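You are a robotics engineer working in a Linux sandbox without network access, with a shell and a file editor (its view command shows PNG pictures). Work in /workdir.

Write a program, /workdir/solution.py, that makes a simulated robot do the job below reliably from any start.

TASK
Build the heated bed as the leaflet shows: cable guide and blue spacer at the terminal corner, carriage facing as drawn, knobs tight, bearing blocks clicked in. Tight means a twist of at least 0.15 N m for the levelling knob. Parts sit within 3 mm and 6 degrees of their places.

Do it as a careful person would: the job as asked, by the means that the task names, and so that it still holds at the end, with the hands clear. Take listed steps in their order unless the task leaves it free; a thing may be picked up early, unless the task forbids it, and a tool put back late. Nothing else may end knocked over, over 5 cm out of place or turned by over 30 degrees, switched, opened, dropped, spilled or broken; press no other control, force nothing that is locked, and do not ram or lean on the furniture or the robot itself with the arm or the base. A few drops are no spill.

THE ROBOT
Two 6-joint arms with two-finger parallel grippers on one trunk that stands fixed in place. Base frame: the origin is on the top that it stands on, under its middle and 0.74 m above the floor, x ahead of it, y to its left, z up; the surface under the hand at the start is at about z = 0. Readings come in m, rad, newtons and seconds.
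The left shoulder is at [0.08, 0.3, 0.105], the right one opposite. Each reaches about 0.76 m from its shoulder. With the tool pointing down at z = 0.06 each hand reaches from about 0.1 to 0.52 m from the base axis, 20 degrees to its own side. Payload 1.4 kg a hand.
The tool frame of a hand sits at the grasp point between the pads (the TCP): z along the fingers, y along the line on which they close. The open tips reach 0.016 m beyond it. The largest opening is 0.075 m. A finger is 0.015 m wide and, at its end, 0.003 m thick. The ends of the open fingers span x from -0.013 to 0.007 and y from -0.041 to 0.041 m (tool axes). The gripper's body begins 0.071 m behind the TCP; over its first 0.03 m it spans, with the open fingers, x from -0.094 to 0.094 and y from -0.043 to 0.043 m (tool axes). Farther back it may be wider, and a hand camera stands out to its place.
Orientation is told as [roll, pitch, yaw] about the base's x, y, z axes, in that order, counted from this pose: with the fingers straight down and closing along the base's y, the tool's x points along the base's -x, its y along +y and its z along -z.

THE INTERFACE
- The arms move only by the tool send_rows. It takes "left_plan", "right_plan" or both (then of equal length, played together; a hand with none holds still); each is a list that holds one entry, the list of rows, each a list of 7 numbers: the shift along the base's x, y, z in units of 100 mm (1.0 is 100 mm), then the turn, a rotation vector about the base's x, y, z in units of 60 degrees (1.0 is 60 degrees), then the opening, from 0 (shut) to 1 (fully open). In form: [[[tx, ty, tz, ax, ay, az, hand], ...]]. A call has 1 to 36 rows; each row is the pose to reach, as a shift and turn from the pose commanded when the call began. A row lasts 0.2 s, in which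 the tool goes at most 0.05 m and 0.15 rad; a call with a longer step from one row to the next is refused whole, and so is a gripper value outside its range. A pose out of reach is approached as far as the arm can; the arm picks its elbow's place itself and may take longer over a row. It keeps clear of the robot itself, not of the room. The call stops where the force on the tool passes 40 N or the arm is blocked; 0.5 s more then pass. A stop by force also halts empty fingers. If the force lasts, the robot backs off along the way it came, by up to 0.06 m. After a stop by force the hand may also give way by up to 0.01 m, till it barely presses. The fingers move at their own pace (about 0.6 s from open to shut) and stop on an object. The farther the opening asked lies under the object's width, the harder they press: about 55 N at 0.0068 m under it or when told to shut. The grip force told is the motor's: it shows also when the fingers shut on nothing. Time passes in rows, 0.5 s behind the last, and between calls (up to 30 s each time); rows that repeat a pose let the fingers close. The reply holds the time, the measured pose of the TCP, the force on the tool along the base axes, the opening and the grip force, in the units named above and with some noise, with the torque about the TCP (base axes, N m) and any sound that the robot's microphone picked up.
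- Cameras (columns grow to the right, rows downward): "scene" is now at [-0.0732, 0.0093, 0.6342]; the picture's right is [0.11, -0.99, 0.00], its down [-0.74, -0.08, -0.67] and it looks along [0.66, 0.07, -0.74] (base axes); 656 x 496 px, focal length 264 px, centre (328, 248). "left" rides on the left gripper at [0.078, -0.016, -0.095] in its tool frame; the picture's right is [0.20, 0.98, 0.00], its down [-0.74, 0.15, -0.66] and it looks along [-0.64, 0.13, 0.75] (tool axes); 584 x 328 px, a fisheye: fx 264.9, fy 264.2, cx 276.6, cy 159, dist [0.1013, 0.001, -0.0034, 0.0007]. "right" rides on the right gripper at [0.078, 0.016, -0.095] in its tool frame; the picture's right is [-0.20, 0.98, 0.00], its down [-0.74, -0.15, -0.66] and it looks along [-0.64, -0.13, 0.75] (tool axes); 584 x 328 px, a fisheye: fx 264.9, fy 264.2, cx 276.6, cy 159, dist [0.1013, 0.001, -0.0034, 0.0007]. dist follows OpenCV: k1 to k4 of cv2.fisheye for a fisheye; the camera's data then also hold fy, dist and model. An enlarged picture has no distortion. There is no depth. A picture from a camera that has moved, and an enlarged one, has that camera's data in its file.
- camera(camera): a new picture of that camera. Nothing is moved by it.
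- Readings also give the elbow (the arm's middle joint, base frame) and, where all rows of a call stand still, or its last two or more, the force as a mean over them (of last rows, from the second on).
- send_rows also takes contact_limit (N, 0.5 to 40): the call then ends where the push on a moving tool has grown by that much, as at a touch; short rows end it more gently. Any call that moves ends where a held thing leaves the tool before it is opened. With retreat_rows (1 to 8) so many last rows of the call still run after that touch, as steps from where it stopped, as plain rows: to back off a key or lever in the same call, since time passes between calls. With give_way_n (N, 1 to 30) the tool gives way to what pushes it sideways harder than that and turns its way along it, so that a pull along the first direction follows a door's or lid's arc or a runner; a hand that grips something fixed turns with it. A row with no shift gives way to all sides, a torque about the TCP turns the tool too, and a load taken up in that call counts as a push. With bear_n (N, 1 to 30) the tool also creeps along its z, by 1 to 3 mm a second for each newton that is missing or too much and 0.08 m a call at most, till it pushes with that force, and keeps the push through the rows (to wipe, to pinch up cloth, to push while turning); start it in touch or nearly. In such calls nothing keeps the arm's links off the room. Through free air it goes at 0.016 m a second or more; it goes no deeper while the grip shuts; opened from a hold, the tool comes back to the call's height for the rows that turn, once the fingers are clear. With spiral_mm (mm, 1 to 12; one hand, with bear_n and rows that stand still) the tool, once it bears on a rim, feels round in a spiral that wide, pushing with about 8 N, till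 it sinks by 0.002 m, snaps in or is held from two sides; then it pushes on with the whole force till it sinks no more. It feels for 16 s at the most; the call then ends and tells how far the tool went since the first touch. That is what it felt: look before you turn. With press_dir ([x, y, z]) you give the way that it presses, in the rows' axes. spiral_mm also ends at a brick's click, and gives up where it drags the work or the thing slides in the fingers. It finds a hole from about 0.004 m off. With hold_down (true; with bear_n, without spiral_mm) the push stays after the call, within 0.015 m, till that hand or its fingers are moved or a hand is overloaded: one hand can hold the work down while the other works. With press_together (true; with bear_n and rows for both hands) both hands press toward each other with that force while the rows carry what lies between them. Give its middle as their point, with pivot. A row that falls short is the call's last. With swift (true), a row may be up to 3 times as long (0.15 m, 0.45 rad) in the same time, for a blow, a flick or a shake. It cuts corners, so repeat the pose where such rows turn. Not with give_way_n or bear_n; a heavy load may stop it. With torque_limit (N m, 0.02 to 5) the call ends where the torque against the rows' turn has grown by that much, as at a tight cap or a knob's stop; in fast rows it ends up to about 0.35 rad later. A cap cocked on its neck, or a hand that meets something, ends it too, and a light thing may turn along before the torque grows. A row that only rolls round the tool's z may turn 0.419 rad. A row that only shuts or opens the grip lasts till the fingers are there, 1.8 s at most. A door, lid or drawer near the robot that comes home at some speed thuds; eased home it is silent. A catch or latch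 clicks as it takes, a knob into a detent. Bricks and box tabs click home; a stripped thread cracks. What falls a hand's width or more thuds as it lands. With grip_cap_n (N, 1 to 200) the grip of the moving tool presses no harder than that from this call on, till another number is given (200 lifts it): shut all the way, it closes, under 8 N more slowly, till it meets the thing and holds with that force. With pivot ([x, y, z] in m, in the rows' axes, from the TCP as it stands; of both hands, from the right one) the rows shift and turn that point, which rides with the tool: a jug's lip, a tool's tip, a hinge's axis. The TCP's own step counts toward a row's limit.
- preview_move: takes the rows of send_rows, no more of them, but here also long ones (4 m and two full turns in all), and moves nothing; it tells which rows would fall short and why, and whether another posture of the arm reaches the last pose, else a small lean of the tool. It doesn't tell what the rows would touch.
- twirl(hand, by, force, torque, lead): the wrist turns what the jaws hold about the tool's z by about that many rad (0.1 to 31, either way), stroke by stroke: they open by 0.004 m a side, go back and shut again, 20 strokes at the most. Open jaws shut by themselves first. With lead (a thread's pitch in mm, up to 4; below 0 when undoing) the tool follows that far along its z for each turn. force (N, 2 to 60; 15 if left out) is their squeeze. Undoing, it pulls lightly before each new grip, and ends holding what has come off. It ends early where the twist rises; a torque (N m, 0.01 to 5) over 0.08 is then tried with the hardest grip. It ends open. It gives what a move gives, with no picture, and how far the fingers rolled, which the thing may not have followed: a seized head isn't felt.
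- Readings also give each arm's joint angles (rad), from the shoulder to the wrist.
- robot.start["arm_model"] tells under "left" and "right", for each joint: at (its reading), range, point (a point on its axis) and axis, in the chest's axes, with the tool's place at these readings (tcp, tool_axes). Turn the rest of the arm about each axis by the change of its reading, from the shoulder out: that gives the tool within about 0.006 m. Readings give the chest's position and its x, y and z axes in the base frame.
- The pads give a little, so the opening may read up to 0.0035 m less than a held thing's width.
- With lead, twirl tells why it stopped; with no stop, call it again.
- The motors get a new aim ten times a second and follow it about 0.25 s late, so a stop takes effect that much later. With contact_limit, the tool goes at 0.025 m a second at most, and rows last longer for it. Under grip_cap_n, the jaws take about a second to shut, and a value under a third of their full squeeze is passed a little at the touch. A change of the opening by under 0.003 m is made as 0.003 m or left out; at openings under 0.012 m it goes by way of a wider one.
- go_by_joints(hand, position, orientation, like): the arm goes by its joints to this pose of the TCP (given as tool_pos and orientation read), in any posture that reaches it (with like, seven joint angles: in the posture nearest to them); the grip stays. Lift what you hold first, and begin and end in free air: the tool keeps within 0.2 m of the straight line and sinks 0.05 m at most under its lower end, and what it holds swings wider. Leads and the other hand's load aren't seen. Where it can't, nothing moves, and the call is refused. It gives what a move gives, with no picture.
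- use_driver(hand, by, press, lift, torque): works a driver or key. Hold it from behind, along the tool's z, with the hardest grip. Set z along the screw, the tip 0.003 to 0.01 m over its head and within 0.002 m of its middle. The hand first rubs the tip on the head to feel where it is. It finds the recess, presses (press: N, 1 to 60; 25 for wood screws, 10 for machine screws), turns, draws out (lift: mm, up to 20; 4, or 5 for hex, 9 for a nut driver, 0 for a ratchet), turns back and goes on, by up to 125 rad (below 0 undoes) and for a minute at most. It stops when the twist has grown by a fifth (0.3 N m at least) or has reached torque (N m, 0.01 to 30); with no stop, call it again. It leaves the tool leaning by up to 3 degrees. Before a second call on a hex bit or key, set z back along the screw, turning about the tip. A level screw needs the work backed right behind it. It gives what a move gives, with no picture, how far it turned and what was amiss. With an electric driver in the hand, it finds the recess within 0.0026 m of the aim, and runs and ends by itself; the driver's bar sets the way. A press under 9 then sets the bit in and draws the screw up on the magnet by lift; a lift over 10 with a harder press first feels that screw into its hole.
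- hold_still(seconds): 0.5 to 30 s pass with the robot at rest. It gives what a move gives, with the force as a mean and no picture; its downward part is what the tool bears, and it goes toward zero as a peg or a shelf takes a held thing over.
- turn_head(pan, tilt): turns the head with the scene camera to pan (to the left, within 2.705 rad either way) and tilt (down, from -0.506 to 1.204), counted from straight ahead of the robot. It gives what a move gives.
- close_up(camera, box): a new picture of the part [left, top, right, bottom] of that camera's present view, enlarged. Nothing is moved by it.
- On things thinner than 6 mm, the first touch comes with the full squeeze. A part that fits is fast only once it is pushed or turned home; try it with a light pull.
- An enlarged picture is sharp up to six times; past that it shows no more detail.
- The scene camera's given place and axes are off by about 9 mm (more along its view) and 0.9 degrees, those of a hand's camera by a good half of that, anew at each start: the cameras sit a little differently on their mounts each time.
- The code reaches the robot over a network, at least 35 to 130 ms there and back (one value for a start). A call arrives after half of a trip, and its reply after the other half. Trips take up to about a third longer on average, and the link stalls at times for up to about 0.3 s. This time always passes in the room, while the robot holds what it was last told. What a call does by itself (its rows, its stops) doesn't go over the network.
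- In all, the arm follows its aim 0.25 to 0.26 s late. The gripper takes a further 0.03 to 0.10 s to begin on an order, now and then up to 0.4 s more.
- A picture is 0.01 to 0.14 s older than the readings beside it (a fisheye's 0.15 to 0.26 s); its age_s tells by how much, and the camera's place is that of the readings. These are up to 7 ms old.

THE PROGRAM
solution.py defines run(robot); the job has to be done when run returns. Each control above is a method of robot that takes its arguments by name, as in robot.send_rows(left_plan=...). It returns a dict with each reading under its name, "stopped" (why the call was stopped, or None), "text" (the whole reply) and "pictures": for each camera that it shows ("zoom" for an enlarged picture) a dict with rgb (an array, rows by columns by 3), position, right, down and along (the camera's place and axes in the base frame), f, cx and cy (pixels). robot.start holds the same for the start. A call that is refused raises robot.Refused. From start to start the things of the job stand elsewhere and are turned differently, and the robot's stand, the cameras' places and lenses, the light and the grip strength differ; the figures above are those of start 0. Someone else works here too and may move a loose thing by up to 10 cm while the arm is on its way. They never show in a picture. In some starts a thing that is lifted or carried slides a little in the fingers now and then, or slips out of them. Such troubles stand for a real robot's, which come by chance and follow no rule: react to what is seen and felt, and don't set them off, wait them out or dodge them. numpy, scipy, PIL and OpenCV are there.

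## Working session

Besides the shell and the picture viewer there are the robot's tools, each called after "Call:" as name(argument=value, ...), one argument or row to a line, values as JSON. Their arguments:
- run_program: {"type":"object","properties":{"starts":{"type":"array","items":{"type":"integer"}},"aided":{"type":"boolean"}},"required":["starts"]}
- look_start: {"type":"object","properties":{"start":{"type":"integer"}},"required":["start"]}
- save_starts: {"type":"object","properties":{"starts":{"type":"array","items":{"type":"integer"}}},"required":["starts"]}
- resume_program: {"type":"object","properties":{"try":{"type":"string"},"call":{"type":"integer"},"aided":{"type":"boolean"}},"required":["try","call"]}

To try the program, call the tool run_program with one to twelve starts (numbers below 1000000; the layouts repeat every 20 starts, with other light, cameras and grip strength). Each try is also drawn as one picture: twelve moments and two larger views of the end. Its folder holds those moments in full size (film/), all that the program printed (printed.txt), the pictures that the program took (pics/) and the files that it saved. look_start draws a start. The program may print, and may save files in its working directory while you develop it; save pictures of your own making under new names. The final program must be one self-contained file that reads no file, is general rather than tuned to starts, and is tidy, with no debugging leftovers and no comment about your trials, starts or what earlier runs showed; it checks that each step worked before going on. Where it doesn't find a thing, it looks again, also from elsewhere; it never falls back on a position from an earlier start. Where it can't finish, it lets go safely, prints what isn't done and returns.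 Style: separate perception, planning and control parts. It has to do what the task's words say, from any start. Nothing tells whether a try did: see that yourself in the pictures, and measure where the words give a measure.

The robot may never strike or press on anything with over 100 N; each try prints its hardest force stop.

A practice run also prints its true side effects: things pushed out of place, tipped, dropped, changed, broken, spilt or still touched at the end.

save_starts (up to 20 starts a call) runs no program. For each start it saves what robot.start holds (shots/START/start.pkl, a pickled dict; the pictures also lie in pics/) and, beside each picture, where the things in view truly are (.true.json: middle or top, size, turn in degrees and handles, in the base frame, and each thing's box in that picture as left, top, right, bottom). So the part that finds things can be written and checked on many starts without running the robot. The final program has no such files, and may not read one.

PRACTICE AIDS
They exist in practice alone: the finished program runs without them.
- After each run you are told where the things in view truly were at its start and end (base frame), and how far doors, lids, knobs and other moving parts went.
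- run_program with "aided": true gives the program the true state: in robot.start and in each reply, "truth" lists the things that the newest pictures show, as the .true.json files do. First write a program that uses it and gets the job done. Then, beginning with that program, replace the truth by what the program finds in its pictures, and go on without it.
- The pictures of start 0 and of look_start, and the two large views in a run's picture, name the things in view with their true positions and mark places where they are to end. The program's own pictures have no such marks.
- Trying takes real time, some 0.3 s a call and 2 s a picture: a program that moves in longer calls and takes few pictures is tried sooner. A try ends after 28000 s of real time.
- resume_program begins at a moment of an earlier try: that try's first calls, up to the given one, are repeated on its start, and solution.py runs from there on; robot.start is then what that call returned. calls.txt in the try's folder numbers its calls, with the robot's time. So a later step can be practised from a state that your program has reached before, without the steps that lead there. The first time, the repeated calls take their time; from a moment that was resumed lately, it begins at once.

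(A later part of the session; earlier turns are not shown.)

```bash
cd /workdir && cat src/40_arm.py src/50_plan.py
```

```text
# ----------------------------------------------------------------------------
# Planning
# ----------------------------------------------------------------------------

JOINTS = [0, 1, 3, 4, 5, 6]
FINGERS_DOWN = np.diag([-1.0, 1.0, -1.0])
JOINT_MARGIN = 0.07
# A nearly straight elbow makes the arm swing, so it counts as near its limit: bends and the room that they count as.
ELBOW_BENDS, ELBOW_ROOMS = (0, 0.45, 0.8, 1.2, 3), (-1, 0, JOINT_MARGIN, 0.3, 2)


def tool_pose(position, yaw, tilt):
    """The fingers point down and lean by tilt toward the heading yaw; they close across it."""
    return pose(position, yaw) @ turned([0, -tilt, 0]) @ pose(rotation=FINGERS_DOWN)


def tool_yaw(tool):
    return np.arctan2(-tool[..., 0, 1], tool[..., 1, 1])


class Arm:
    """The kinematics of one arm, as it reads and as it truly is.

    The true tool is the read one with an offset on each joint and on the arm's
    base; the camera has an offset on its mount.  All are found by calibrate.
    """

    SPREADS = np.repeat([0.05, 5 * MM, 0.007, 20 * MM, 0.01], [6, 3, 3, 3, 3])

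    def __init__(self, model, chest, mount):
        self.home, self.limits = np.array(model["at"])[JOINTS], np.array(model["range"])[JOINTS]
        self.points = np.array(model["point"])[JOINTS] + chest
        self.axes = unit(np.array(model["axis"])[JOINTS])
        self.tool = pose(np.array(model["tcp"]) + chest, rotation=np.array(model["tool_axes"]).T)
        self.tool[:3, :3] = Rotation.from_matrix(self.tool[:3, :3]).as_matrix()
        self.foot = self.points[0] * [1, 1, 0]
        self.read_mount = mount
        self.set_errors(np.zeros(18))

    def set_errors(self, errors):
        self.errors = errors
        self.offsets, self.base = errors[:6], motion(errors[12:])
        self.mount = self.read_mount @ motion(errors[6:12])

    def links(self, joints):
        """How each link has moved from its home, for rows of joint angles."""
        moves, current = [], np.eye(4)
        for point, axis, angle in zip(self.points, self.axes, np.moveaxis(joints - self.home, -1, 0)):
            cross = np.cross(np.eye(3), axis)
            angle = np.asarray(angle)[..., None, None]
            turn = np.eye(3) + np.sin(angle) * cross + (1 - np.cos(angle)) * (cross @ cross)
            step = np.zeros(turn.shape[:-2] + (4, 4))
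            step[..., :3, :3], step[..., :3, 3], step[..., 3, 3] = turn, point - turn @ point, 1
            current = current @ step
            moves.append(current)
        return np.stack(moves, -3)

    def read_tool(self, joints):
        return self.links(joints)[..., -1, :, :] @ self.tool

    def true_tool(self, joints):
        return self.base @ self.read_tool(joints + self.offsets)

    def skeleton(self, joints):
        """The points on the joints' axes, from the base out."""
        moves = self.base @ self.links(joints + self.offsets)
        return np.einsum("...kij,kj->...ki", moves[..., :3, :3], self.points) + moves[..., :3, 3]

    def solve(self, tools, seed=None):
        """The readings that bring the true tool to each pose, and how far they stay inside their ranges."""
        goals = invert(self.base) @ np.reshape(tools, (-1, 4, 4))
        if seed is None:
            joints = np.tile(self.home, (len(goals), 1))
            away = goals[:, :3, 3] - self.foot
            swing, sense = np.arctan2(away[:, 1], away[:, 0]), np.sign(self.axes[0, 2])
            joints[:, 0], joints[:, 5] = sense * swing, sense * wrap(swing - tool_yaw(goals))
        else:
            joints = np.broadcast_to(seed + self.offsets, (len(goals), 6)).copy()
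        for _ in range(25):
            moves = self.links(joints)
            tool = moves[:, -1] @ self.tool
            miss = np.c_[goals[:, :3, 3] - tool[:, :3, 3], 0.2 * rotation_vector(goals @ tool.transpose(0, 2, 1))]
            if abs(miss).max() < 1e-6:
                break
            axes = np.einsum("nkij,kj->nki", moves[..., :3, :3], self.axes)
            points = np.einsum("nkij,kj->nki", moves[..., :3, :3], self.points) + moves[..., :3, 3]
            columns = np.concatenate([np.cross(axes, tool[:, None, :3, 3] - points), 0.2 * axes], -1)
            step = np.linalg.solve(columns @ columns.transpose(0, 2, 1) + 1e-5 * np.eye(6), columns @ miss[..., None])
            joints += step[..., 0] / np.maximum(1, abs(step).max(1) / 0.4)
        middles = self.limits.mean(1)
        joints = middles + wrap(joints - self.offsets - middles)
        room = np.minimum(joints - self.limits[:, 0], self.limits[:, 1] - joints)
        room[:, 2] = np.minimum(room[:, 2], np.interp(joints[:, 2], ELBOW_BENDS, ELBOW_ROOMS))
        return joints, np.where(np.linalg.norm(miss, axis=1) < 0.2 * MM, room.min(1), -1.0)

    def postures(self, tools, seed=None):
        """The readings for poses that have to be in reach."""
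        joints, room = self.solve(tools, seed)
        if room.min() < 0:
            raise Trouble("a pose is out of the arm's reach")
        return joints

    def calibrate(self, views):
        """Fits the errors to views, each of joint readings and the camera's true pose."""
        joints, cameras = (np.array(column) for column in zip(*views))

        def misfit(scaled):
            self.set_errors(scaled * self.SPREADS)
            gaps = invert(self.true_tool(joints) @ self.mount) @ cameras
            return np.c_[gaps[:, :3, 3] / (0.7 * MM), rotation_vector(gaps) / (0.2 * DEG)]

        def residuals(scaled):
            values = misfit(scaled).ravel()
            return np.r_[values / (1 + (values / 2) ** 2) ** 0.25, scaled]

        return np.linalg.norm(misfit(least_squares(residuals, self.errors / self.SPREADS).x), axis=1)


class Cluster:
    """Solids packed for quick distance checks."""

    def __init__(self, solids):
        self.planes = np.vstack([solid.planes for solid in solids]).astype(np.float32)
        self.starts = np.cumsum([0] + [len(solid.planes) for solid in solids[:-1]])
        self.corners = np.vstack([solid.corners for solid in solids])
        ends = np.vstack([solid.corners[solid.seams] for solid in solids])
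        self.points = np.vstack([self.corners] + [ends[:, 0] + share * (ends[:, 1] - ends[:, 0])
                                                  for share in (0.2, 0.4, 0.6, 0.8)])

    def distance(self, points):
        heights = self.planes[:, :3] @ points.T.astype(np.float32) + self.planes[:, 3:]
        return np.maximum.reduceat(heights, self.starts).min()

    def clearance(self, place, room):
        """A lower bound of the gap between these solids, at a pose, and those of the room."""
        return min(room.distance(apply(place, self.points)), self.distance(apply(invert(place), room.corners)))


@lru_cache(maxsize=None)
def hand_body(opening):
    return Cluster(fingers(opening) + WRIST)


def loaded_body(opening, shape, in_tool):
    return Cluster(fingers(opening) + WRIST + placed(shape.rough, in_tool))


def slanted(length, width, yaws):
    """The width of a rectangle between fingers that close on it at each of the yaws."""
    return {yaw: length * abs(np.cos(yaw * DEG)) + width * abs(np.sin(yaw * DEG)) for yaw in yaws}


# How a shape is taken: where the fingertips come, the yaws of the tool with the width across (mm), the squeeze (N).
# The spare yaws hold less well, and only serve to move a part to a better spot.
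Grip = namedtuple("Grip", "point widths spare squeeze")
GRIPS = {
    GUIDE: Grip((0, 19.5, 5), {90: 18, -90: 18}, slanted(13, 18, range(-180, 180, 20)), 20),
    SHORT_SPACER: Grip((0, 0, 4), {0: 16}, {}, 4),
    TALL_SPACER: Grip((0, 0, 5.5), {0: 16}, {}, 4),
    CARRIAGE: Grip((0, 0, 11), {90: 16, -90: 16}, {}, 50),
    KNOB: Grip((0, 0, 3.5), {0: 40}, {}, 25),
    BLOCK: Grip((0, 0, 11), {0: 32, 90: 22}, slanted(32, 22, range(-77, 78, 14)), 40),
}
TILTS = np.array([-35, -24, -12, 0, 8, 15, 22, 28, 35, 42, 50]) * DEG
TAKING_GAP, LEAVING_GAP = 14 * MM, 6 * MM
LOOK_HEIGHT, ENTRY_GAP = 40 * MM, 12 * MM
SWEEP_STEP, SWEEP_OPENING, MOST_ROLL = 7.5 * DEG, 54 * MM, 108 * DEG

Hold = namedtuple("Hold", "arm yaw tilt")
Stance = namedtuple("Stance", "merit hold place tool")
Leg = namedtuple("Leg", "part take leave slot")
Sweep = namedtuple("Sweep", "merit hold tools")


def is_spare(shape, hold):
    return hold.yaw in GRIPS[shape].spare


def grasp_offset(shape, hold):
    """The tool's pose in the frame of the part that it holds."""
    tip = (np.array(GRIPS[shape].point) + (5.5 * abs(np.sin(hold.tilt)) + 2.5 * is_spare(shape, hold)) * UP) * MM
    return tool_pose(tip, hold.yaw * DEG, hold.tilt) @ pose([-0.5 * MM, 0, -FINGER_TIP])


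def grip_width(shape, hold):
    return {**GRIPS[shape].widths, **GRIPS[shape].spare}[hold.yaw] * MM


def twins(shape, place):
    """The poses in which a shape looks the same as in this one."""
    return np.array([place @ pose(yaw=yaw) for yaw in np.arange(0, 2 * np.pi - 0.01, shape.period or 15 * DEG)])


class Planner:
    """Chooses hands, grasps and ways.

    permits(arm, joints) asks the robot whether it can take these postures;
    failed lists the stances in which something went wrong.
    """

    def __init__(self, bench, arms, permits):
        self.bench, self.arms, self.permits = bench, arms, permits
        self.failed = []

    def obstacles(self, without):
        turrets = [solid for arm in self.arms for solid in placed(TURRET, arm.base @ pose(arm.foot))]
        return self.bench.solids(without) + placed(MAST, self.arms[0].base) + turrets

    def room(self, without=None, near=None):
        solids = self.obstacles(without)
        if near is not None:
            solids.sort(key=lambda solid: solid.distance(near))
            solids = solids[:1] + [solid for solid in solids[1:] if solid.distance(near) < 0.17]
        return Cluster(solids)

    def distrust(self, arm, tools):
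        """How often something went wrong in poses like each of these."""
        return sum((np.linalg.norm(tools[:, :3, 3] - stance.tool[:3, 3], axis=1) < 0.02)
                   & (np.linalg.norm(tools[:, :3, :3] - stance.tool[:3, :3], axis=(1, 2)) < 0.3)
                   for stance in self.failed if stance.hold.arm is arm) + np.zeros(len(tools))

    def ease(self, shape, hold, places, rise):
        """The merit of having the part at each place in this hold, -inf where the arm can't lift it by rise."""
        tools = places @ grasp_offset(shape, hold)
        joints, room = hold.arm.solve(tools)
        room = np.minimum(room, hold.arm.solve(raised(tools, rise), joints)[1])
        merit = np.minimum(room, 0.3) / 0.3 - 0.2 * abs(joints[:, 5]) - 1.5 * abs(hold.tilt - 10 * DEG)
        merit -= 1.5 * is_spare(shape, hold) + self.distrust(hold.arm, tools)
        return np.where(room > JOINT_MARGIN, merit, -np.inf)

    def stances(self, shape, hold, places, gap, rise, room):
        """The best few ways to have the part at one of the places in this hold, the best first."""
        if ground_gap(places[0], pose(hold.arm.foot)) > 0.72:
            return []
        merits = self.ease(shape, hold, places, rise)
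        body, found = hand_body(grip_width(shape, hold) + gap), []
        behind_tips = body.corners[body.corners[:, 2] < 0]
        for index in np.argsort(-merits)[:np.isfinite(merits).sum()]:
            if len(found) >= 3 and found[2].merit >= merits[index]:
                break
            tool = places[index] @ grasp_offset(shape, hold)
            clearance = min(body.clearance(tool, room), body.clearance(raised(tool, rise), room),
                            apply(tool, behind_tips)[:, 2].min())
            if clearance > 1.5 * MM:
                found.append(Stance(merits[index] - 2 * ramp(clearance, 8 * MM, 0), hold, places[index], tool))
                found.sort(key=lambda stance: -stance.merit)
        return found

    def holds(self, shape, spare=False):
        yaws = GRIPS[shape].spare if spare else GRIPS[shape].widths
        return [Hold(arm, yaw, tilt) for arm in self.arms for yaw in yaws for tilt in TILTS]

    def takes(self, part, holds, places):
        """The ways to take a part in the holds, as one of the twins of its pose."""
        room = self.room(part, part.pose[:3, 3])
        return [stance for hold in holds
                for stance in self.stances(part.shape, hold, places, TAKING_GAP, LOOK_HEIGHT / 2, room)]

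    def mountings(self, slot):
        """The ways to have a part in its slot, with the tool near upright if that can be done."""
        seat = self.bench.bed @ slot.seat
        room = self.room(slot, seat[:3, 3])
        stances = [stance for hold in self.holds(slot.shape) for stance in
                   self.stances(slot.shape, hold, twins(slot.shape, seat), LEAVING_GAP, slot.entry + ENTRY_GAP, room)]
        if not stances:
            raise Trouble(f"no hand reaches the place of the {slot.name}")
        return [stance for stance in stances if abs(stance.hold.tilt) < 30 * DEG] or stances

    def way_to_body(self, point):
        """The level way from a point to the nearest of the turrets and the mast."""
        ways = (np.array([arm.foot for arm in self.arms] + [np.zeros(3)]) - point) * [1, 1, 0]
        return ways[np.argmin(np.linalg.norm(ways, axis=1))]

    def near_body(self, point, postures):
        return np.linalg.norm(self.way_to_body(point)) < 0.24 or abs(postures[:, 0]).max() > 70 * DEG

    def allowed(self, stance, verdicts):
        """Whether the robot's own guard lets the arm take a stance; it is only asked near the robot's body."""
        key = id(stance)
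        if key not in verdicts:
            arm, tool = stance.hold.arm, stance.tool
            astray = pose(unit(self.way_to_body(tool[:3, 3])) * 4 * MM - 8 * MM * UP) @ tool
            postures = arm.solve([raised(tool, LOOK_HEIGHT / 2), tool, astray])[0]
            verdicts[key] = not self.near_body(tool[:3, 3], postures) or self.permits(arm, postures)
        return verdicts[key]

    def first_allowed(self, choices):
        """Of (merit, stances, ...) tuples, the best one whose stances are all allowed."""
        verdicts = {}
        for choice in sorted(choices, key=lambda choice: -choice[0]):
            if len(verdicts) < 60 and all(self.allowed(stance, verdicts) for stance in choice[1]):
                return choice
        return None

    def leg(self, parts, slot):
        """The next move of one of the parts: to the slot, or else to a spot from which a hand can go on."""
        def ways_to_take(holds):
            return [(part, take) for part in parts for take in self.takes(part, holds, twins(part.shape, part.pose))]

        leaves, takes = self.mountings(slot), ways_to_take(self.holds(slot.shape))
        direct = self.first_allowed([(take.merit + 1.5 * leave.merit - ground_gap(take.place, leave.place),
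                                      (take, leave), part)
                                     for part, take in takes for leave in leaves if take.hold == leave.hold])
        if direct and direct[0] > -4.5:
            return Leg(direct[2], *direct[1], slot)
        relay = self.relay(takes + ways_to_take(self.holds(slot.shape, spare=True)), leaves)
        if not relay and not direct:
            raise Trouble(f"no hand can take a {slot.shape.name} where it lies")
        return relay or Leg(direct[2], *direct[1], slot)

    def amended(self, leg):
        """The leg for where its part has turned out to lie, or None if its hold does not serve there."""
        places = twins(leg.part.shape, leg.part.pose)
        nearest = np.argmin(np.linalg.norm(places - leg.take.place, axis=(1, 2)))
        for take in self.takes(leg.part, [leg.take.hold], places[[nearest]]):
            if take.merit > leg.take.merit - 1 and self.allowed(take, {}):
                return leg._replace(take=take)
        return None

    def visit(self, slot):
        """The best way to have an empty hand at a slot."""
        best = self.first_allowed([(stance.merit, [stance]) for stance in self.mountings(slot)])
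        if not best:
            raise Trouble(f"no hand reaches the place of the {slot.name}")
        return best[1][0]

    def free_spots(self, part):
        """Places on the table with room for the part: the nearest first, but those by the mast last."""
        solids = self.obstacles(part)
        spots = np.array([(x, y, 2 * MM) for x in np.arange(0.11, 0.5, 0.025) for y in np.arange(-0.45, 0.53, 0.025)])
        gaps = np.min([solid.distance(spots + height * UP) for solid in solids for height in (0, 0.02)], axis=0)
        spots = spots[gaps > part.shape.radius + (8 * MM if part.shape is CARRIAGE else 22 * MM)] * [1, 1, 0]
        by_mast = np.linalg.norm(spots, axis=1) < 0.19
        return spots[np.argsort(np.linalg.norm(spots - part.pose[:3, 3], axis=1) + by_mast)]

    def relay(self, takes, leaves):
        """A move to a free spot, at which one of the holds that serve the slot can take the part again."""
        choices = []
        leaves = sorted(leaves, key=lambda leave: -leave.merit)
        onwards = {leave.hold[:2]: leave for leave in reversed(leaves) if leave.merit > leaves[0].merit - 1}
        for arm in self.arms:
            first = self.first_allowed([(take.merit - ground_gap(take.place, leaves[0].place), [take], part)
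                                        for part, take in takes if take.hold.arm is arm])
            if first:
                choices += [choice for onward in onwards.values()
                            for choice in self.relay_spots(first[2], first[1][0], onward)]
        best = self.first_allowed(choices)
        return best and Leg(best[2], best[3], best[1][0], None)

    def relay_spots(self, part, take, onward):
        shape, spots = part.shape, self.free_spots(part)
        for hold in (take.hold, onward.hold):
            spots = spots[np.linalg.norm(spots - hold.arm.foot, axis=1) < 0.52]
        choices = []
        for spot in spots[:60:2]:
            places = np.array([pose(spot - apply(pose(yaw=yaw), shape.centre) * [1, 1, 0], yaw)
                               for yaw in np.arange(0, 360, 30) * DEG])
            merits, again = (self.ease(shape, stance.hold, places, LOOK_HEIGHT) for stance in (take, onward))
            turns = round(shape.period / (30 * DEG)) or 1
            merits += np.tile(again.reshape(-1, turns).max(0), 12 // turns)
            if np.isfinite(merits.max()):
                place, room = places[merits.argmax()], self.room(part, spot)
                pair = (self.stances(shape, take.hold, place[None], TAKING_GAP, LOOK_HEIGHT, room)[:1]
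                        + self.stances(shape, onward.hold, twins(shape, place), TAKING_GAP, LOOK_HEIGHT, room)[:1])
                if len(pair) == 2:
                    way = ground_gap(part.pose, place) + ground_gap(place, onward.place)
                    choices.append((sum(stance.merit for stance in (take, onward, *pair)) - 2 * way, pair, part, take))
            if len(choices) >= 8:
                break
        return choices

    def spot_for(self, part, take):
        """A stance in which a hand can set the part that it has taken on the table."""
        best = self.first_allowed(self.relay_spots(part, take, take))
        if not best:
            raise Trouble(f"no room to put the {part.shape.name} down")
        return best[1][0]

    def sweeps(self, place, hold, room):
        """The longest clockwise turn that a hand can give a knob, and its middle part."""
        tools = np.array([pose(yaw=-yaw) for yaw in np.arange(0, 2 * np.pi - 0.01, SWEEP_STEP)])
        tools = raised(tools @ grasp_offset(KNOB, hold), MM)
        joints, slack = hold.arm.solve(pose(place) @ tools)
        body, runs = hand_body(SWEEP_OPENING), [[]]
        free = (slack > JOINT_MARGIN) & (abs(joints[:, 5]) < MOST_ROLL)
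        for index in np.roll(np.arange(len(tools)), -np.argmin(free)):
            if free[index] and body.clearance(pose(place) @ tools[index], room) > 2.5 * MM:
                runs[-1].append(index)
            else:
                runs.append([])
        run = max(runs, key=len)
        return [Sweep(len(part) * SWEEP_STEP - 2 * np.ptp(joints[part, 1:3], axis=0).sum()
                      - self.distrust(hold.arm, pose(place) @ tools[part[:1]])[0], hold, tools[part])
                for part in (run, run[len(run) // 5:-(len(run) // 5)]) if len(part) > 6]

    def sweep(self, slot, place):
        """How to turn the knob of a slot: tool poses about it, far apart in yaw but close in the heavy joints."""
        room = self.room(slot, place)
        choices = [sweep for hold in self.holds(KNOB) if -15 * DEG < hold.tilt < 45 * DEG
                   for sweep in self.sweeps(place, hold, room)]
        for sweep in sorted(choices, key=lambda sweep: -sweep.merit):
            postures = sweep.hold.arm.solve(pose(place) @ sweep.tools)[0]
            if not self.near_body(place, postures) or self.permits(sweep.hold.arm, postures[::2]):
                return sweep
        raise Trouble(f"no hand has room to turn the {slot.name}")

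    @staticmethod
    def lofted(arm, joints, body, height, radius=np.inf):
        """A posture near this one in which the hand is at least that high and at most that far out."""
        tool = arm.true_tool(joints)
        out = (tool[:3, 3] - arm.foot) * [1, 1, 0]
        changes = sorted(product((0, 0.12, 0.25, 0.4), (0, 0.03, 0.07, 0.12, -0.04)), key=lambda c: c[0] / 4 + abs(c[1]))
        tools = [advanced(tool, np.r_[-unit(out) * max(back, np.linalg.norm(out) - radius),
                                      lean * np.cross(unit(out), UP)]) for lean, back in changes]
        tools = [raised(tool, max(0, height - apply(tool, body.corners)[:, 2].min())) for tool in tools]
        postures, room = arm.solve(tools, joints)
        return postures[np.argmax(room > 0.03)] if room.max() > 0.03 else joints

    def ways(self, arm, start, goal, body):
        """Ways between two postures: first the low and direct ones, then ones by way of a random posture."""
        lofted = partial(self.lofted, arm, body=body)
        for radius, height in product((np.inf, 0.42, 0.28), (0.034, 0.046, 0.06, 0.08, 0.11)):
            ends = [lofted(joints, height=height, radius=radius) for joints in (start, goal)]
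            yield [lofted(start, height=height), *ends, lofted(goal, height=height), goal]
        random = np.random.default_rng(0)
        for _ in range(60):
            ends = [lofted(joints, height=random.uniform(0.045, 0.11)) for joints in (start, goal)]
            via = ends[0] + (ends[1] - ends[0]) * random.uniform(-0.2, 1.2, 6)
            via = np.clip(via + random.normal(0, [0.1, 0.2, 0.2, 0.1, 0, 0.4]), *(arm.limits + [0.1, -0.1]).T)
            yield [ends[0], lofted(via, height=0.06, radius=0.48), ends[1], goal]

    def route(self, arm, start, goal, body, without=None):
        """Waypoints of a way through free air, as low and as direct as the things around allow."""
        room = self.room(without)

        def clearance(joints):
            tool = arm.true_tool(joints)
            return min(body.clearance(tool, room), apply(tool, body.corners)[:, 2].min())

        wanted = min(14 * MM, clearance(start) - MM, clearance(goal) - MM)
        best = (-np.inf, None)
        for tried, path in enumerate(self.ways(arm, start, goal, body)):
            path = [b for a, b in zip([start] + path, path) if abs(b - a).max() > 1e-3] or [goal]
            gap = np.inf
            for a, b in zip([start] + path, path):
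                for joints in np.linspace(a, b, 2 + int((abs(b - a) * [8, 6, 5, 3, 3, 2]).sum() * 2))[1:]:
                    gap = min(gap, clearance(joints)) if gap > best[0] else gap
            best = max(best, (gap, path), key=lambda entry: entry[0])
            if best[0] >= (wanted if tried < 14 else min(wanted, 8 * MM)):
                break
        if best[0] < min(wanted, 2 * MM):
            raise Trouble("no clear way for the hand")
        return best[1]
```

```bash
cd /workdir && cat src/60_hand.py
```

```text
# ----------------------------------------------------------------------------
# Control
# ----------------------------------------------------------------------------

FULL_OPENING = 75 * MM
ROW_SHIFT, ROW_TURN, MOST_ROWS = 40 * MM, 0.142, 36
TOUCH = 5.5
WIDE_VIEW = [70, 0, 490, 260]
# Half the backlash of each joint; the weight of the arm holds the second and third to one side.
PLAY = np.array([0.17, 0, 0, 0.08, 0.13, 0.15]) * DEG
# How far each motor trails its command through friction, and how much more for each metre of reach.
DRAG, DRAG_BY_REACH = np.array([[0.26, 0.27, 0.48, 0.58, 0.55, 0.38], [0, 1.25, 0, 0, 0, 0]]) * DEG


def read_pose(reading, side):
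    rotation = Rotation.from_euler("xyz", reading[side + "_orientation"]).as_matrix()
    return pose(reading[side + "_tool_pos"], rotation=rotation @ FINGERS_DOWN)


class Hand:
    """One arm with its gripper and camera, commanded in calibrated coordinates.

    Three sets of angles are kept: the aim that the motors were given, the motors
    as they read, and the joints, which follow the motors with some backlash.
    """

    def __init__(self, robot, side):
        self.robot, self.side = robot, side
        self.lens = {key: value for key, value in robot.start["pictures"][side].items() if key != "rgb"}
        mount = invert(read_pose(robot.start, side)) @ camera_pose(self.lens)
        self.arm = Arm(robot.start["arm_model"][side], np.array(robot.start["chest position"]), mount)
        self.gains = white_balance(robot.start["pictures"][side]["rgb"][:120, 150:420])
        self.opening, self.load, self.parked, self.snaps = FULL_OPENING, None, False, 0
        self.joints, self.sag = self.arm.home, np.zeros(6)
        self.note(robot.start)
        self.aim = self.motors

    def note(self, reply):
        """Takes in the readings of a reply."""
        self.reply = reply  #dbg
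        self.snaps += "snap" in str(reply.get("heard"))
        self.width = reply[self.side + "_gripper_width"]
        self.force = np.array(reply[self.side + "_contact_force"])
        self.twist = reply[self.side + "_ft_torque"][2]
        self.motors = np.array(reply[self.side + "_joint angles"])[JOINTS]
        self.sharpen(read_pose(reply, self.side))

    def sharpen(self, read_tool):
        """Refines the motors' rounded readings by the tool's read pose."""
        tool = self.arm.true_tool(self.motors) @ invert(self.arm.read_tool(self.motors)) @ read_tool
        self.motors = self.arm.solve(tool, self.motors)[0][0]
        self.joints = np.clip(self.joints, self.motors - PLAY, self.motors + PLAY)

    @property
    def tool(self):
        return self.arm.true_tool(self.joints)

    @property
    def camera(self):
        return self.tool @ self.arm.mount

    @property
    def tips(self):
        return apply(self.tool, FINGER_TIP * UP)

    def holds(self):
        """Whether the fingers are still on their load."""
        return bool(self.load) and self.width > 0.5 * self.load.width and self.opening == 0

    def own_solids(self):
        """The fingers in the camera's frame."""
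        return placed(fingers(self.width), invert(self.arm.mount))

    def picture(self, points=None):
        """The wide view, or a close-up of points on the bench, taken while the arm is at rest."""
        view = WIDE_VIEW if points is None else fisheye_box(self.lens, apply(invert(self.camera), points))
        for _ in range(3):
            before = self.tool
            picture = Picture(self.robot.close_up(camera=self.side, box=view)["pictures"]["zoom"], self.gains)
            self.sharpen(picture.read_pose @ invert(self.arm.read_mount))
            if np.linalg.norm(difference(self.tool, before)[:3]) < 0.4 * MM:
                break
        return picture

    def rows(self, aims):
        """The plan for a list of aims; its turns run on past half a turn without a jump."""
        start, rows, last = self.arm.read_tool(self.aim), [], np.zeros(3)
        for tool in self.arm.read_tool(np.array(aims)):
            shift, turn = np.split(difference(tool, start), 2)
            last = min(turn, turn - 2 * np.pi * unit(turn), key=lambda other: np.linalg.norm(other - last))
            rows.append(np.r_[shift / 0.1, last / (60 * DEG), self.opening / FULL_OPENING].tolist())
        return {self.side + "_plan": [rows]}

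    def send(self, aims, **options):
        """Sends one row for each aim; returns why the call was stopped, if it was."""
        try:
            reply = self.robot.send_rows(**self.rows(aims), **options)
        except self.robot.Refused as refusal:
            raise Trouble(f"the {self.side} hand's move was refused: {refusal}") from refusal
        self.note(reply)
        behind = difference(self.arm.read_tool(aims[-1]), self.arm.read_tool(self.motors))
        short = "out of reach" in reply["text"] or np.linalg.norm(behind * np.repeat([1, 0.2], 3)) > 0.12
        stopped = reply["stopped"] or ("the arm fell short" if short else None)
        self.aim = self.motors if stopped else aims[-1]
        trace(self, aims, options)  #dbg
        return stopped

    def permits(self, postures):
        """Whether the robot would let the arm go through these postures."""
        ahead = np.r_[postures[0][0], self.arm.home[1:5], postures[0][5]]
        try:
            text = self.robot.preview_move(**self.rows([*np.linspace(self.aim, ahead, 4)[1:], *postures]))["text"]
        except self.robot.Refused:
            return False
        short = re.search(r"fall short: row ([\d, ]+)", text)
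        log("      preview", pstr(self.arm.true_tool(postures[-1])), text[:150])  #dbg
        return not short or max(map(int, re.findall(r"\d+", short[1]))) <= 3

    def drag(self, joints):
        return DRAG + DRAG_BY_REACH * ground_gap(self.arm.read_tool(joints), pose(self.arm.foot))

    def next_aim(self, aim, joints, target):
        """The aim that takes the joints on to a target.

        It leads each joint by its backlash and friction.  On a short way, where
        that lead is already there, the joint sticks and is pushed harder.
        """
        way, band = target - joints, PLAY + self.drag(target)
        sense, short = np.sign(way) * (abs(way) > 0.03 * DEG), abs(way).max() < 2.5 * DEG
        led = target + self.sag + sense * band * np.where(abs(way) < 0.5 * DEG, 0.8, 1)
        pushed = aim + 0.65 * way
        if short:
            return np.where(sense * (led - pushed) > 0, led, pushed)
        return np.where(sense, led, np.clip(pushed, led - band, led + band))

    def line(self, start, end, pace):
        """The aims, one for each row, on the way from one aim to another."""
        probe = self.arm.read_tool(np.linspace(start, end, 9))
        steps = np.array([difference(b, a) for a, b in zip(probe, probe[1:])])
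        longest = np.maximum(np.linalg.norm(steps[:, :3], axis=1) / ROW_SHIFT,
                             np.linalg.norm(steps[:, 3:], axis=1) / ROW_TURN).max()
        return list(np.linspace(start, end, 2 + int(8 * longest / pace))[1:])

    def follow(self, path, hold=0, pace=1.0, **options):
        """Moves along rows of joint angles; returns why it was stopped, if it was."""
        aims = [self.aim]
        for joints, target in zip([self.joints, *path], path):
            aims += self.line(aims[-1], self.next_aim(aims[-1], joints, target), pace)
        aims += aims[-1:] * hold
        for first in range(1, len(aims), MOST_ROWS):
            stopped = self.send(aims[first:first + MOST_ROWS], **options)
            if stopped:
                return stopped
        self.sag += 0.5 * (abs(target - joints) > 2 * DEG) * (target - self.joints)
        return None

    def move(self, path, **options):
        """Moves along rows of joint angles, where nothing should be met."""
        stopped = self.follow(path, **options)
        if stopped:
            raise Trouble(f"the {self.side} hand was stopped: {stopped}")

    def shift(self, change, **options):
        """Moves the tool by a shift and a turn."""
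        count = 1 + int(np.linalg.norm(change[:3]) / (25 * MM))
        tools = [advanced(self.tool, change * share) for share in np.arange(1, count + 1) / count]
        self.move(self.arm.postures(tools, self.joints), **options)

    def go(self, goal, **options):
        """Moves straight to a pose near by."""
        self.shift(difference(goal, self.tool), **options)

    def rise(self, height):
        """Lifts the fingertips straight up by most of the height; far out, the tool leans outward for it."""
        axis, tips = np.cross(unit((self.tool[:3, 3] - self.arm.foot) * [1, 1, 0]), UP), pose(FINGER_TIP * UP)
        goals = np.array([advanced(self.tool @ tips, np.r_[share * height * UP, lean * DEG * axis]) @ invert(tips)
                          for share in (1, 0.7) for lean in (0, 2, 4, 7, 10, 15, 20, -5, -10)])
        room = self.arm.solve(goals, self.joints)[1]
        goal = goals[np.argmax(room >= min(0.04, room.max()))]
        for _ in range(3):
            if difference(goal, self.tool)[2] > 4 * MM:
                self.go(goal)

    def centre(self, goal, tolerance, calls, points=FINGER_TIP * UP, slack=np.inf):
        """Brings points of the tool over their goals, and to within slack of their height; returns whether they are."""
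        for call in range(calls + 1):
            miss = difference(goal, self.tool)
            aside = np.linalg.norm((apply(goal, points) - apply(self.tool, points))[..., :2], axis=-1).max()
            if abs(miss[2]) < slack or miss[2] < 0 and self.force[2] > TOUCH:
                miss[2] = 0
            if aside < tolerance and not miss[2] or call == calls:
                return aside < tolerance and not miss[2]
            self.shift(miss)

    def lower(self, goal, step, push=TOUCH, play=0.0):
        """Sinks in steps to the goal, keeping over it within play; returns False if the tool bears on something before."""
        for _ in range(40):
            miss = difference(goal, self.tool)
            if miss[2] > -0.7 * MM:
                return True
            if self.force[2] > push:
                break
            aside = miss[:2] - unit(miss[:2]) * min(play, np.linalg.norm(miss[:2]))
            self.shift(np.r_[aside, max(-step, min(miss[2], -1.5 * MM)), miss[3:]])
        return False

    def press(self, goal, push):
        """Presses down harder and harder, keeping the goal's bearing; returns whether something snapped in."""
        before = self.snaps
        for _ in range(25):
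            miss = difference(goal, self.tool)
            aside = miss[:2] - unit(miss[:2]) * min(MM, np.linalg.norm(miss[:2]))
            target = advanced(self.tool, np.r_[aside, -6 * MM, miss[3:]])
            stopped = self.send([self.aim + self.arm.postures(target, self.joints)[0] - self.joints])
            if stopped or self.snaps > before or self.force[2] > push:
                break
        self.relax()
        return self.snaps > before

    def relax(self):
        """Aims the motors at where they are, so that the tool presses on nothing."""
        self.send(self.line(self.aim, self.motors + self.sag, 0.6))

    def grip(self, opening, **options):
        """Sets the fingers' opening and waits for them."""
        self.opening = float(np.clip(opening, 0, FULL_OPENING))
        self.send([self.aim], **options)


class Head:
    """The scene camera; its error on the mount is taken from a sight of the bed."""

    def __init__(self, robot):
        self.robot, self.error, self.gains = robot, np.eye(4), None

    def turn(self, pan, tilt):
        self.robot.turn_head(pan=float(pan), tilt=float(tilt))

    def wide(self):
        data = self.robot.camera(camera="scene")["pictures"]["scene"]
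        if self.gains is None:
            plain = Picture(data, np.ones(3))
            cells = apply(invert(plain.read_pose), bench_grid())
            self.gains = white_balance(plain.colours(plain.pixels(cells))[plain.shows(cells)])
        return Picture(data, self.gains)

    def zoom(self, wide, middle, times):
        """A close-up around a pixel of the wide picture."""
        half = wide.size / times / 2
        middle = np.clip(middle, half, wide.size - half)
        view = [int(value) for value in np.r_[middle - half, middle + half]]
        return Picture(self.robot.close_up(camera="scene", box=view)["pictures"]["zoom"], self.gains)

    def camera(self, picture):
        return picture.read_pose @ self.error
```

```bash
cd /workdir && sed -n 1,320p src/70_job.py
```

```text
# ----------------------------------------------------------------------------
# Job
# ----------------------------------------------------------------------------

Load = namedtuple("Load", "part in_tool width leg")
# Views of the bed for calibrating: swing and reach beside the bed's middle, height, yaw and tilt of the tool.
CALIBRATION_VIEWS = ((0, -0.04, 0.13, 0, 15), (0.2, -0.08, 0.08, -60, 5), (0.05, -0.05, 0.075, -95, 0),
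                     (0, -0.15, 0.09, -20, -8), (0, 0.02, 0.08, 15, 28), (-0.2, -0.08, 0.08, 65, 5),
                     (0.1, -0.1, 0.1, 30, 10), (-0.1, -0.02, 0.09, -30, 20))
HEAD_VIEWS = ((0, 1.0), (-0.6, 1.0), (0.6, 1.0), (0, 0.8))
# Views of the bench from a hand: swing toward the other arm, reach and tilt of the tool.
SEARCH_VIEWS = ((10, 0.4, 25), (-30, 0.21, 0), (10, 0.21, 0), (50, 0.21, 0), (-70, 0.21, 0), (45, 0.4, 25))
WIDE_REACH = (30, 20, 12, 7, 4, 3)
KNOB_TRAVEL, THREAD_PITCH = 4.5 * MM, 0.8 * MM
SEATING_TWIST, FIRM_TWIST, CLICK_PUSH = 0.2, 0.3, 34
SAFE_HEIGHT = 60 * MM
ATTEMPTS = 12
# Where a part is tried over its place, in mm along and across the hand's heading.
ENTRY_PROBES = ((0, 0), (0, 0), (-1, 0), (1, 0), (0, -1), (0, 1), (-2, 0), (2, 0))


def leeway(shift, height, lean, turn):
    """Standard deviations of a guessed pose, given in mm and degrees."""
    return np.array([shift * MM, shift * MM, height * MM, lean * DEG, lean * DEG, turn * DEG])


def around(point, radius):
    return point + radius * np.vstack([np.eye(3), -np.eye(3)])


def surroundings(shape, place, margin):
    """Points that frame a close-up of a part."""
    return around(apply(place, shape.centre), min(shape.radius + margin, 0.06))


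def seat_fault(slot, seat, place):
    """What is wrong with a part seen at a place, or None if it sits in its seat."""
    if place is None:
        return "is not seen in its place"
    error = motion_vector(invert(seat) @ place)
    if np.linalg.norm(error[:2]) > 4 * MM:
        return "sits beside its place"
    if error[2] > (KNOB_TRAVEL if slot.shape is KNOB else 0) + 3.5 * MM:
        return "sits too high"
    if slot.shape is GUIDE and abs(error[5]) > 3 * DEG:
        return "is turned askew"
    if slot.shape is BLOCK and not slot.pressed_home:
        return "has not clicked in"
    return None


class Workplace:
    """The robot at its bench: looks at things and moves the hands through free air."""

    def __init__(self, robot):
        self.robot, self.head, self.bench = robot, Head(robot), Bench()
        self.hands = [Hand(robot, "right"), Hand(robot, "left")]
        self.planner = Planner(self.bench, [hand.arm for hand in self.hands], self.permits)

    def hand_of(self, arm):
        return next(hand for hand in self.hands if hand.arm is arm)

    def permits(self, arm, postures):
        hand = self.hand_of(arm)
        self.clear_way(hand)
        return hand.permits(postures)

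    # Moving

    def body(self, hand):
        if hand.load:
            return loaded_body(hand.width, hand.load.part.shape, hand.load.in_tool)
        return hand_body(round(max(hand.opening, hand.width), 3))

    def clear_way(self, hand=None):
        """Parks all hands but the one given."""
        for other in self.hands:
            if other is not hand and not other.parked:
                self.travel(other, self.posture(other, np.sign(other.arm.foot[1]) * 70 * DEG, 0.22, 0.15))
                other.parked = True

    def travel(self, hand, joints, **options):
        """Takes the hand to a posture on a way that clears what is known to be on the bench."""
        path = [joints]
        if self.bench.bed is not None:
            path = self.planner.route(hand.arm, hand.joints, joints, self.body(hand), hand.load and hand.load.part)
        hand.parked = False
        hand.move(path, **options)

    def posture(self, hand, swing, reach, height, yaw=0.0, tilt=10 * DEG):
        """The joint angles for a tool pose given about the arm's own axis, drawn in till it is in reach and free."""
        tools = [tool_pose(hand.arm.foot + [r * np.cos(swing), r * np.sin(swing), height], swing + yaw, tilt)
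                 for r in np.arange(max(reach, 0.19), 0.165, -0.01)]
        joints, room = hand.arm.solve(tools)
        free = room > JOINT_MARGIN
        if self.bench.bed is not None:
            obstacles = self.planner.room()
            free &= [self.body(hand).clearance(tool, obstacles) > 15 * MM for tool in tools]
        if not free.any():
            raise Trouble(f"a pose is out of the {hand.side} arm's reach")
        return joints[np.argmax(free)]

    def hover(self, hand, tool, height):
        """Comes down to a pose over the tool's, as high as asked or as the arm can."""
        self.clear_way(hand)
        heights = np.arange(height + 15 * MM, 0, -5 * MM)
        joints, room = hand.arm.solve([raised(tool, h) for h in heights])
        if room.max() <= 0.02:
            raise Trouble(f"a pose is out of the {hand.side} arm's reach")
        top = np.argmax(room > min(0.04, room.max() - 0.01))
        self.travel(hand, joints[top])
        hand.go(raised(tool, min(height, heights[top] - 8 * MM)), hold=1)

    # Seeing

    def fit(self, hand, shape, guess, pictures, leeway, reaches, blockers=()):
        """A shape's pose on the bench, fitted to pictures of the hand's camera."""
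        to_camera = invert(hand.camera)
        blockers = hand.own_solids() + placed(blockers, to_camera)
        leeway = leeway * [1, 1, 1, 1, 1, 1 if shape.period else 0.001]
        fit = fit_pose(pictures, to_camera @ guess, shape.outline, blockers, leeway, reaches)
        log("  fit", shape.name, [shot(shape.name, p, (fit.pose, shape.outline, blockers)) for p in pictures], pstr(guess), "->", pstr(hand.camera @ fit.pose), fit.support, fit.count, np.sqrt(np.diag(fit.spread))[:3] / MM)  #dbg
        keepfit(_N[0], hand, shape, to_camera @ guess, pictures, blockers, leeway, reaches)  #dbg
        return fit._replace(pose=hand.camera @ fit.pose)

    def best_fit(self, hand, shape, guesses, *arguments):
        return max((self.fit(hand, shape, guess, *arguments) for guess in guesses), key=lambda fit: fit.support)

    def load_solids(self, hand):
        return placed(hand.load.part.shape.solids, hand.tool @ hand.load.in_tool) if hand.load else []

    def see_bed(self, hand, wide, close):
        """The bed's pose as this hand sees it now."""
        def blockers(bed):
            return self.load_solids(hand) + self.bench.mounted_solids(bed)

        bed = self.bench.bed
        fit = self.fit(hand, BED, bed, [wide], leeway(8, 3, 1, 3), (24, 14, 8, 5, 3, 3), blockers(bed))
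        bed = fit.pose
        if fit.support < 0.7 or fit.count < 40:
            own = hand.own_solids() + placed(self.load_solids(hand), invert(hand.camera))
            found = find_flat(BED, wide, hand.camera, own, leeway(8, 3, 1, 4), yaw_of(self.bench.bed))
            if found and found.support > fit.support:
                bed = hand.camera @ found.pose
            elif fit.support < 0.55 or fit.count < 40:
                raise Trouble("the heated bed is not where it was")
        bed = self.fit(hand, BED, bed, [wide, close], leeway(2, 2, 0.5, 1), (5, 3, 2), blockers(bed)).pose
        self.bench.bed = levelled(bed)
        return bed

    def see_carriage(self, hand, wide):
        """The pose of the loose carriage in a hand's picture, or None."""
        fit = find_flat(CARRIAGE, wide, hand.camera, hand.own_solids(), leeway(8, 3, 1, 4))
        return fit and hand.camera @ fit.pose

    def see_parts(self, hand, wide):
        """Notes the small loose parts that a hand's picture shows, and returns them."""
        blockers = hand.own_solids() + placed(self.load_solids(hand), invert(hand.camera))
        shown = self.bench.update(wide, hand.camera, blockers)
        log("  parts", shot("parts", wide), [(p.shape.name[:2], pstr(p.pose)) for p in shown])  #dbg
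        return shown

    def find_bed(self):
        """Finds the bed with the scene camera; the first sight of it also sets that camera right."""
        self.clear_way()
        known = self.bench.bed
        for pan, tilt in HEAD_VIEWS:
            self.head.turn(pan, tilt)
            wide = self.head.wide()
            camera = self.head.camera(wide)
            rough = find_flat(BED, wide, camera, [], leeway(10, 15, 1.2, 4), None if known is None else yaw_of(known))
            if rough:
                close = self.head.zoom(wide, wide.pixels(rough.pose[:3, 3]), 2.6 * wide.size[1] / wide.f)
                riders = self.bench.mounted_solids(rough.pose)
                fit = fit_pose([close], rough.pose, BED.outline, riders, leeway(5, 10, 1, 1), (8, 5, 3, 2))
                log("bed", shot("scene", close, (fit.pose, BED.outline, riders)), pstr(camera @ fit.pose), fit.support)  #dbg
                self.bench.bed = levelled(camera @ fit.pose)
                if known is None:
                    self.head.error = invert(wide.read_pose) @ self.bench.bed @ invert(fit.pose)
                return wide
        raise Trouble("the heated bed is not to be seen")

    def survey(self, wide):
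        """Notes the leaflet and the loose parts that the scene camera shows."""
        camera = self.head.camera(wide)
        bed = placed(BED.rough[:1], invert(camera) @ self.bench.bed)
        surfaces = surface_map(wide, camera, bed)
        if self.bench.leaflet is None:
            self.bench.leaflet = find_leaflet(surfaces)
        if self.bench.missing(CARRIAGE):
            place, share = match_plan(surfaces, carriage_plan, 0.19, np.arange(0, 90, 5) * DEG)
            if share > 0.45:
                self.bench.loose.append(Part(CARRIAGE, place))
        pixels = np.argwhere(np.max([shape.colour(wide.rgb) for shape in SMALL_SHAPES], axis=0) > 0.3)
        if not self.bench.mounted:
            pixels = pixels[wide.cover(bed)[tuple(pixels.T)] == 0]
        pixels = pixels[self.bench.in_sight(camera[:3, 3], wide.ground_point(camera, pixels[:, ::-1], 0.01)), ::-1]
        for _ in range(8):
            if len(pixels) < 4:
                break
            first = pixels[np.argmin(pixels.sum(1))]
            group = pixels[(abs(pixels - first) < wide.size / 4.5).all(1)]
            middle = (group.min(0) + group.max(0)) / 2
            close = self.head.zoom(wide, middle, 2.8)
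            shown = self.bench.update(close, camera, [])  #dbg
            log("  tile", shot("tile", close), [(p.shape.name[:2], pstr(p.pose)) for p in shown])  #dbg
            #fin self.bench.update(close, camera, [])
            pixels = pixels[(abs(pixels - middle) > wide.size / 6.5).any(1)]

    def search(self):
        """Looks over the bench from one place after another, till all parts are found."""
        for pan, tilt in HEAD_VIEWS[:3]:
            if self.bench.complete():
                return
            self.clear_way()
            self.head.turn(pan, tilt)
            self.survey(self.head.wide())
        for hand, (swing, reach, tilt) in product(self.hands, SEARCH_VIEWS):
            if self.bench.complete():
                return
            self.clear_way(hand)
            swing *= -np.sign(hand.arm.foot[1]) * DEG
            self.travel(hand, self.posture(hand, swing, reach, 0.15, 0, tilt * DEG), hold=2)
            wide = hand.picture()
            self.see_parts(hand, wide)
            place = self.see_carriage(hand, wide) if self.bench.missing(CARRIAGE) else None
            if place is not None:
                self.bench.loose.append(Part(CARRIAGE, levelled(place)))

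    def calibrate(self, hand):
        """Learns how the arm and its camera differ from their readings, from views of the bed."""
        self.clear_way(hand)
        bed, views = self.bench.bed, []
        away = bed[:3, 3] - hand.arm.foot
        swing, reach = np.arctan2(away[1], away[0]), min(np.linalg.norm(away), 0.46)
        for aside, farther, height, yaw, tilt in CALIBRATION_VIEWS:
            try:
                view = self.posture(hand, swing + aside, reach + farther, height, yaw * DEG, tilt * DEG)
                self.travel(hand, view, hold=2)
            except Trouble:
                continue
            fit = self.fit(hand, BED, bed, [hand.picture()], leeway(20, 20, 3.5, 3.5), (50, 35, 20, 10, 6, 4, 3, 2))
            if fit.support > 0.75 and fit.count > 100:
                views.append((hand.joints, bed @ invert(fit.pose) @ hand.camera))
                misfits = hand.arm.calibrate(views)
                log("  misfits", misfits, hand.arm.errors[:6] / DEG, hand.arm.errors[6:9] / MM, hand.arm.errors[12:15] / MM)  #dbg
                if (misfits < 4).sum() >= 6:
                    return
        if len(views) < 4:
            raise Trouble(f"the {hand.side} hand's camera does not make out the bed")

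    def prepare(self):
        """Finds the things and calibrates both arms."""
        self.survey(self.find_bed())
        log("leaflet", self.bench.leaflet is not None and pstr(self.bench.leaflet), self.bench.complete())  #dbg
        for hand in reversed(self.hands):
            self.calibrate(hand)


class Job(Workplace):
    """The steps of the leaflet.  stance is the one being tried, which is blamed if there is trouble."""

    def __init__(self, robot):
        super().__init__(robot)
        self.stance, self.upset = None, False

    # Taking

    def examine(self, hand, part):
        """Measures a part that lies before the hand's camera; returns by how much it seems higher than it is."""
        shape, wide = part.shape, hand.picture()
        if shape is CARRIAGE:
            place = self.see_carriage(hand, wide)
        else:
            place = part.pose if part in self.see_parts(hand, wide) else None
        if place is None:
            self.bench.loose = [other for other in self.bench.loose if other is not part]
            raise Trouble(f"the {shape.name} is not where it was")
        turns = {BLOCK: range(0, 180, 30), GUIDE: (0, -20, 20, 180), KNOB: (0, 10, 20)}.get(shape, [0])
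        guesses = [place @ pose(shape.centre) @ pose(yaw=turn * DEG) @ pose(-shape.centre) for turn in turns]
        close = hand.picture(surroundings(shape, place, 6 * MM))
        pictures, reaches = ([wide, close], (5, 3, 3)) if shape is CARRIAGE else ([close], WIDE_REACH)
        fit = self.best_fit(hand, shape, guesses, pictures, leeway(4, 2, 0.3, 12), reaches)
        if fit.support < 0.6:
            raise Trouble(f"the {shape.name} can't be made out")
        part.pose = levelled(fit.pose, part.pose[2, 3])
        return fit.pose[2, 3] - part.pose[2, 3]

    def approach(self, slot):
        """Brings a hand over a part for the slot; returns the hand and the leg as that hand sees it."""
        parts = self.bench.parts(slot.shape)
        for _ in range(4):
            leg = self.planner.leg(parts, slot)
            hand, parts, self.stance = self.hand_of(leg.take.hold.arm), [leg.part], leg.take
            log("leg", slot.name, hand.side, leg.take.hold.yaw, leg.take.hold.tilt / DEG, pstr(leg.part.pose), "relay" if not leg.slot else "", pstr(leg.leave.place), leg.take.merit, leg.leave.merit)  #dbg
            hand.opening = grip_width(slot.shape, leg.take.hold) + TAKING_GAP
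            self.hover(hand, leg.take.tool, LOOK_HEIGHT)
            height = self.examine(hand, leg.part)
            leg = self.planner.amended(leg)
            if leg and ground_gap(leg.take.tool, hand.tool) < 0.02 and angle_between(leg.take.tool, hand.tool) < 0.3:
                return hand, leg._replace(take=leg.take._replace(place=raised(leg.take.place, height)))
        raise Trouble(f"no settled way to take the {slot.shape.name}")

    def grasp(self, hand, leg):
        """Comes down on the leg's part and closes the fingers on it."""
        shape, place, grip = leg.part.shape, leg.take.place, GRIPS[leg.part.shape]
        goal = place @ grasp_offset(shape, leg.take.hold)
        hand.go(raised(goal, shape.height - grip.point[2] * MM + 6 * MM))
        hand.centre(goal, 2 * MM, 3)
        if not hand.lower(raised(goal, MM), 8 * MM):
            raise Trouble(f"the fingers met something on their way to the {shape.name}")
        hand.centre(goal, MM, 3, slack=1.5 * MM)
        close = hand.picture(surroundings(shape, place, 5 * MM))
        fit = self.fit(hand, shape, place, [close], leeway(2, 1.5, 0.3, 3), (20, 10, 5, 3),
                       self.bench.mounted_solids(self.bench.bed, leg.slot))
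        if fit.support < 0.5 or ground_gap(fit.pose, place) > 4 * MM:
            raise Trouble(f"the {shape.name} has moved")
        hand.grip(0, grip_cap_n=grip.squeeze)
```

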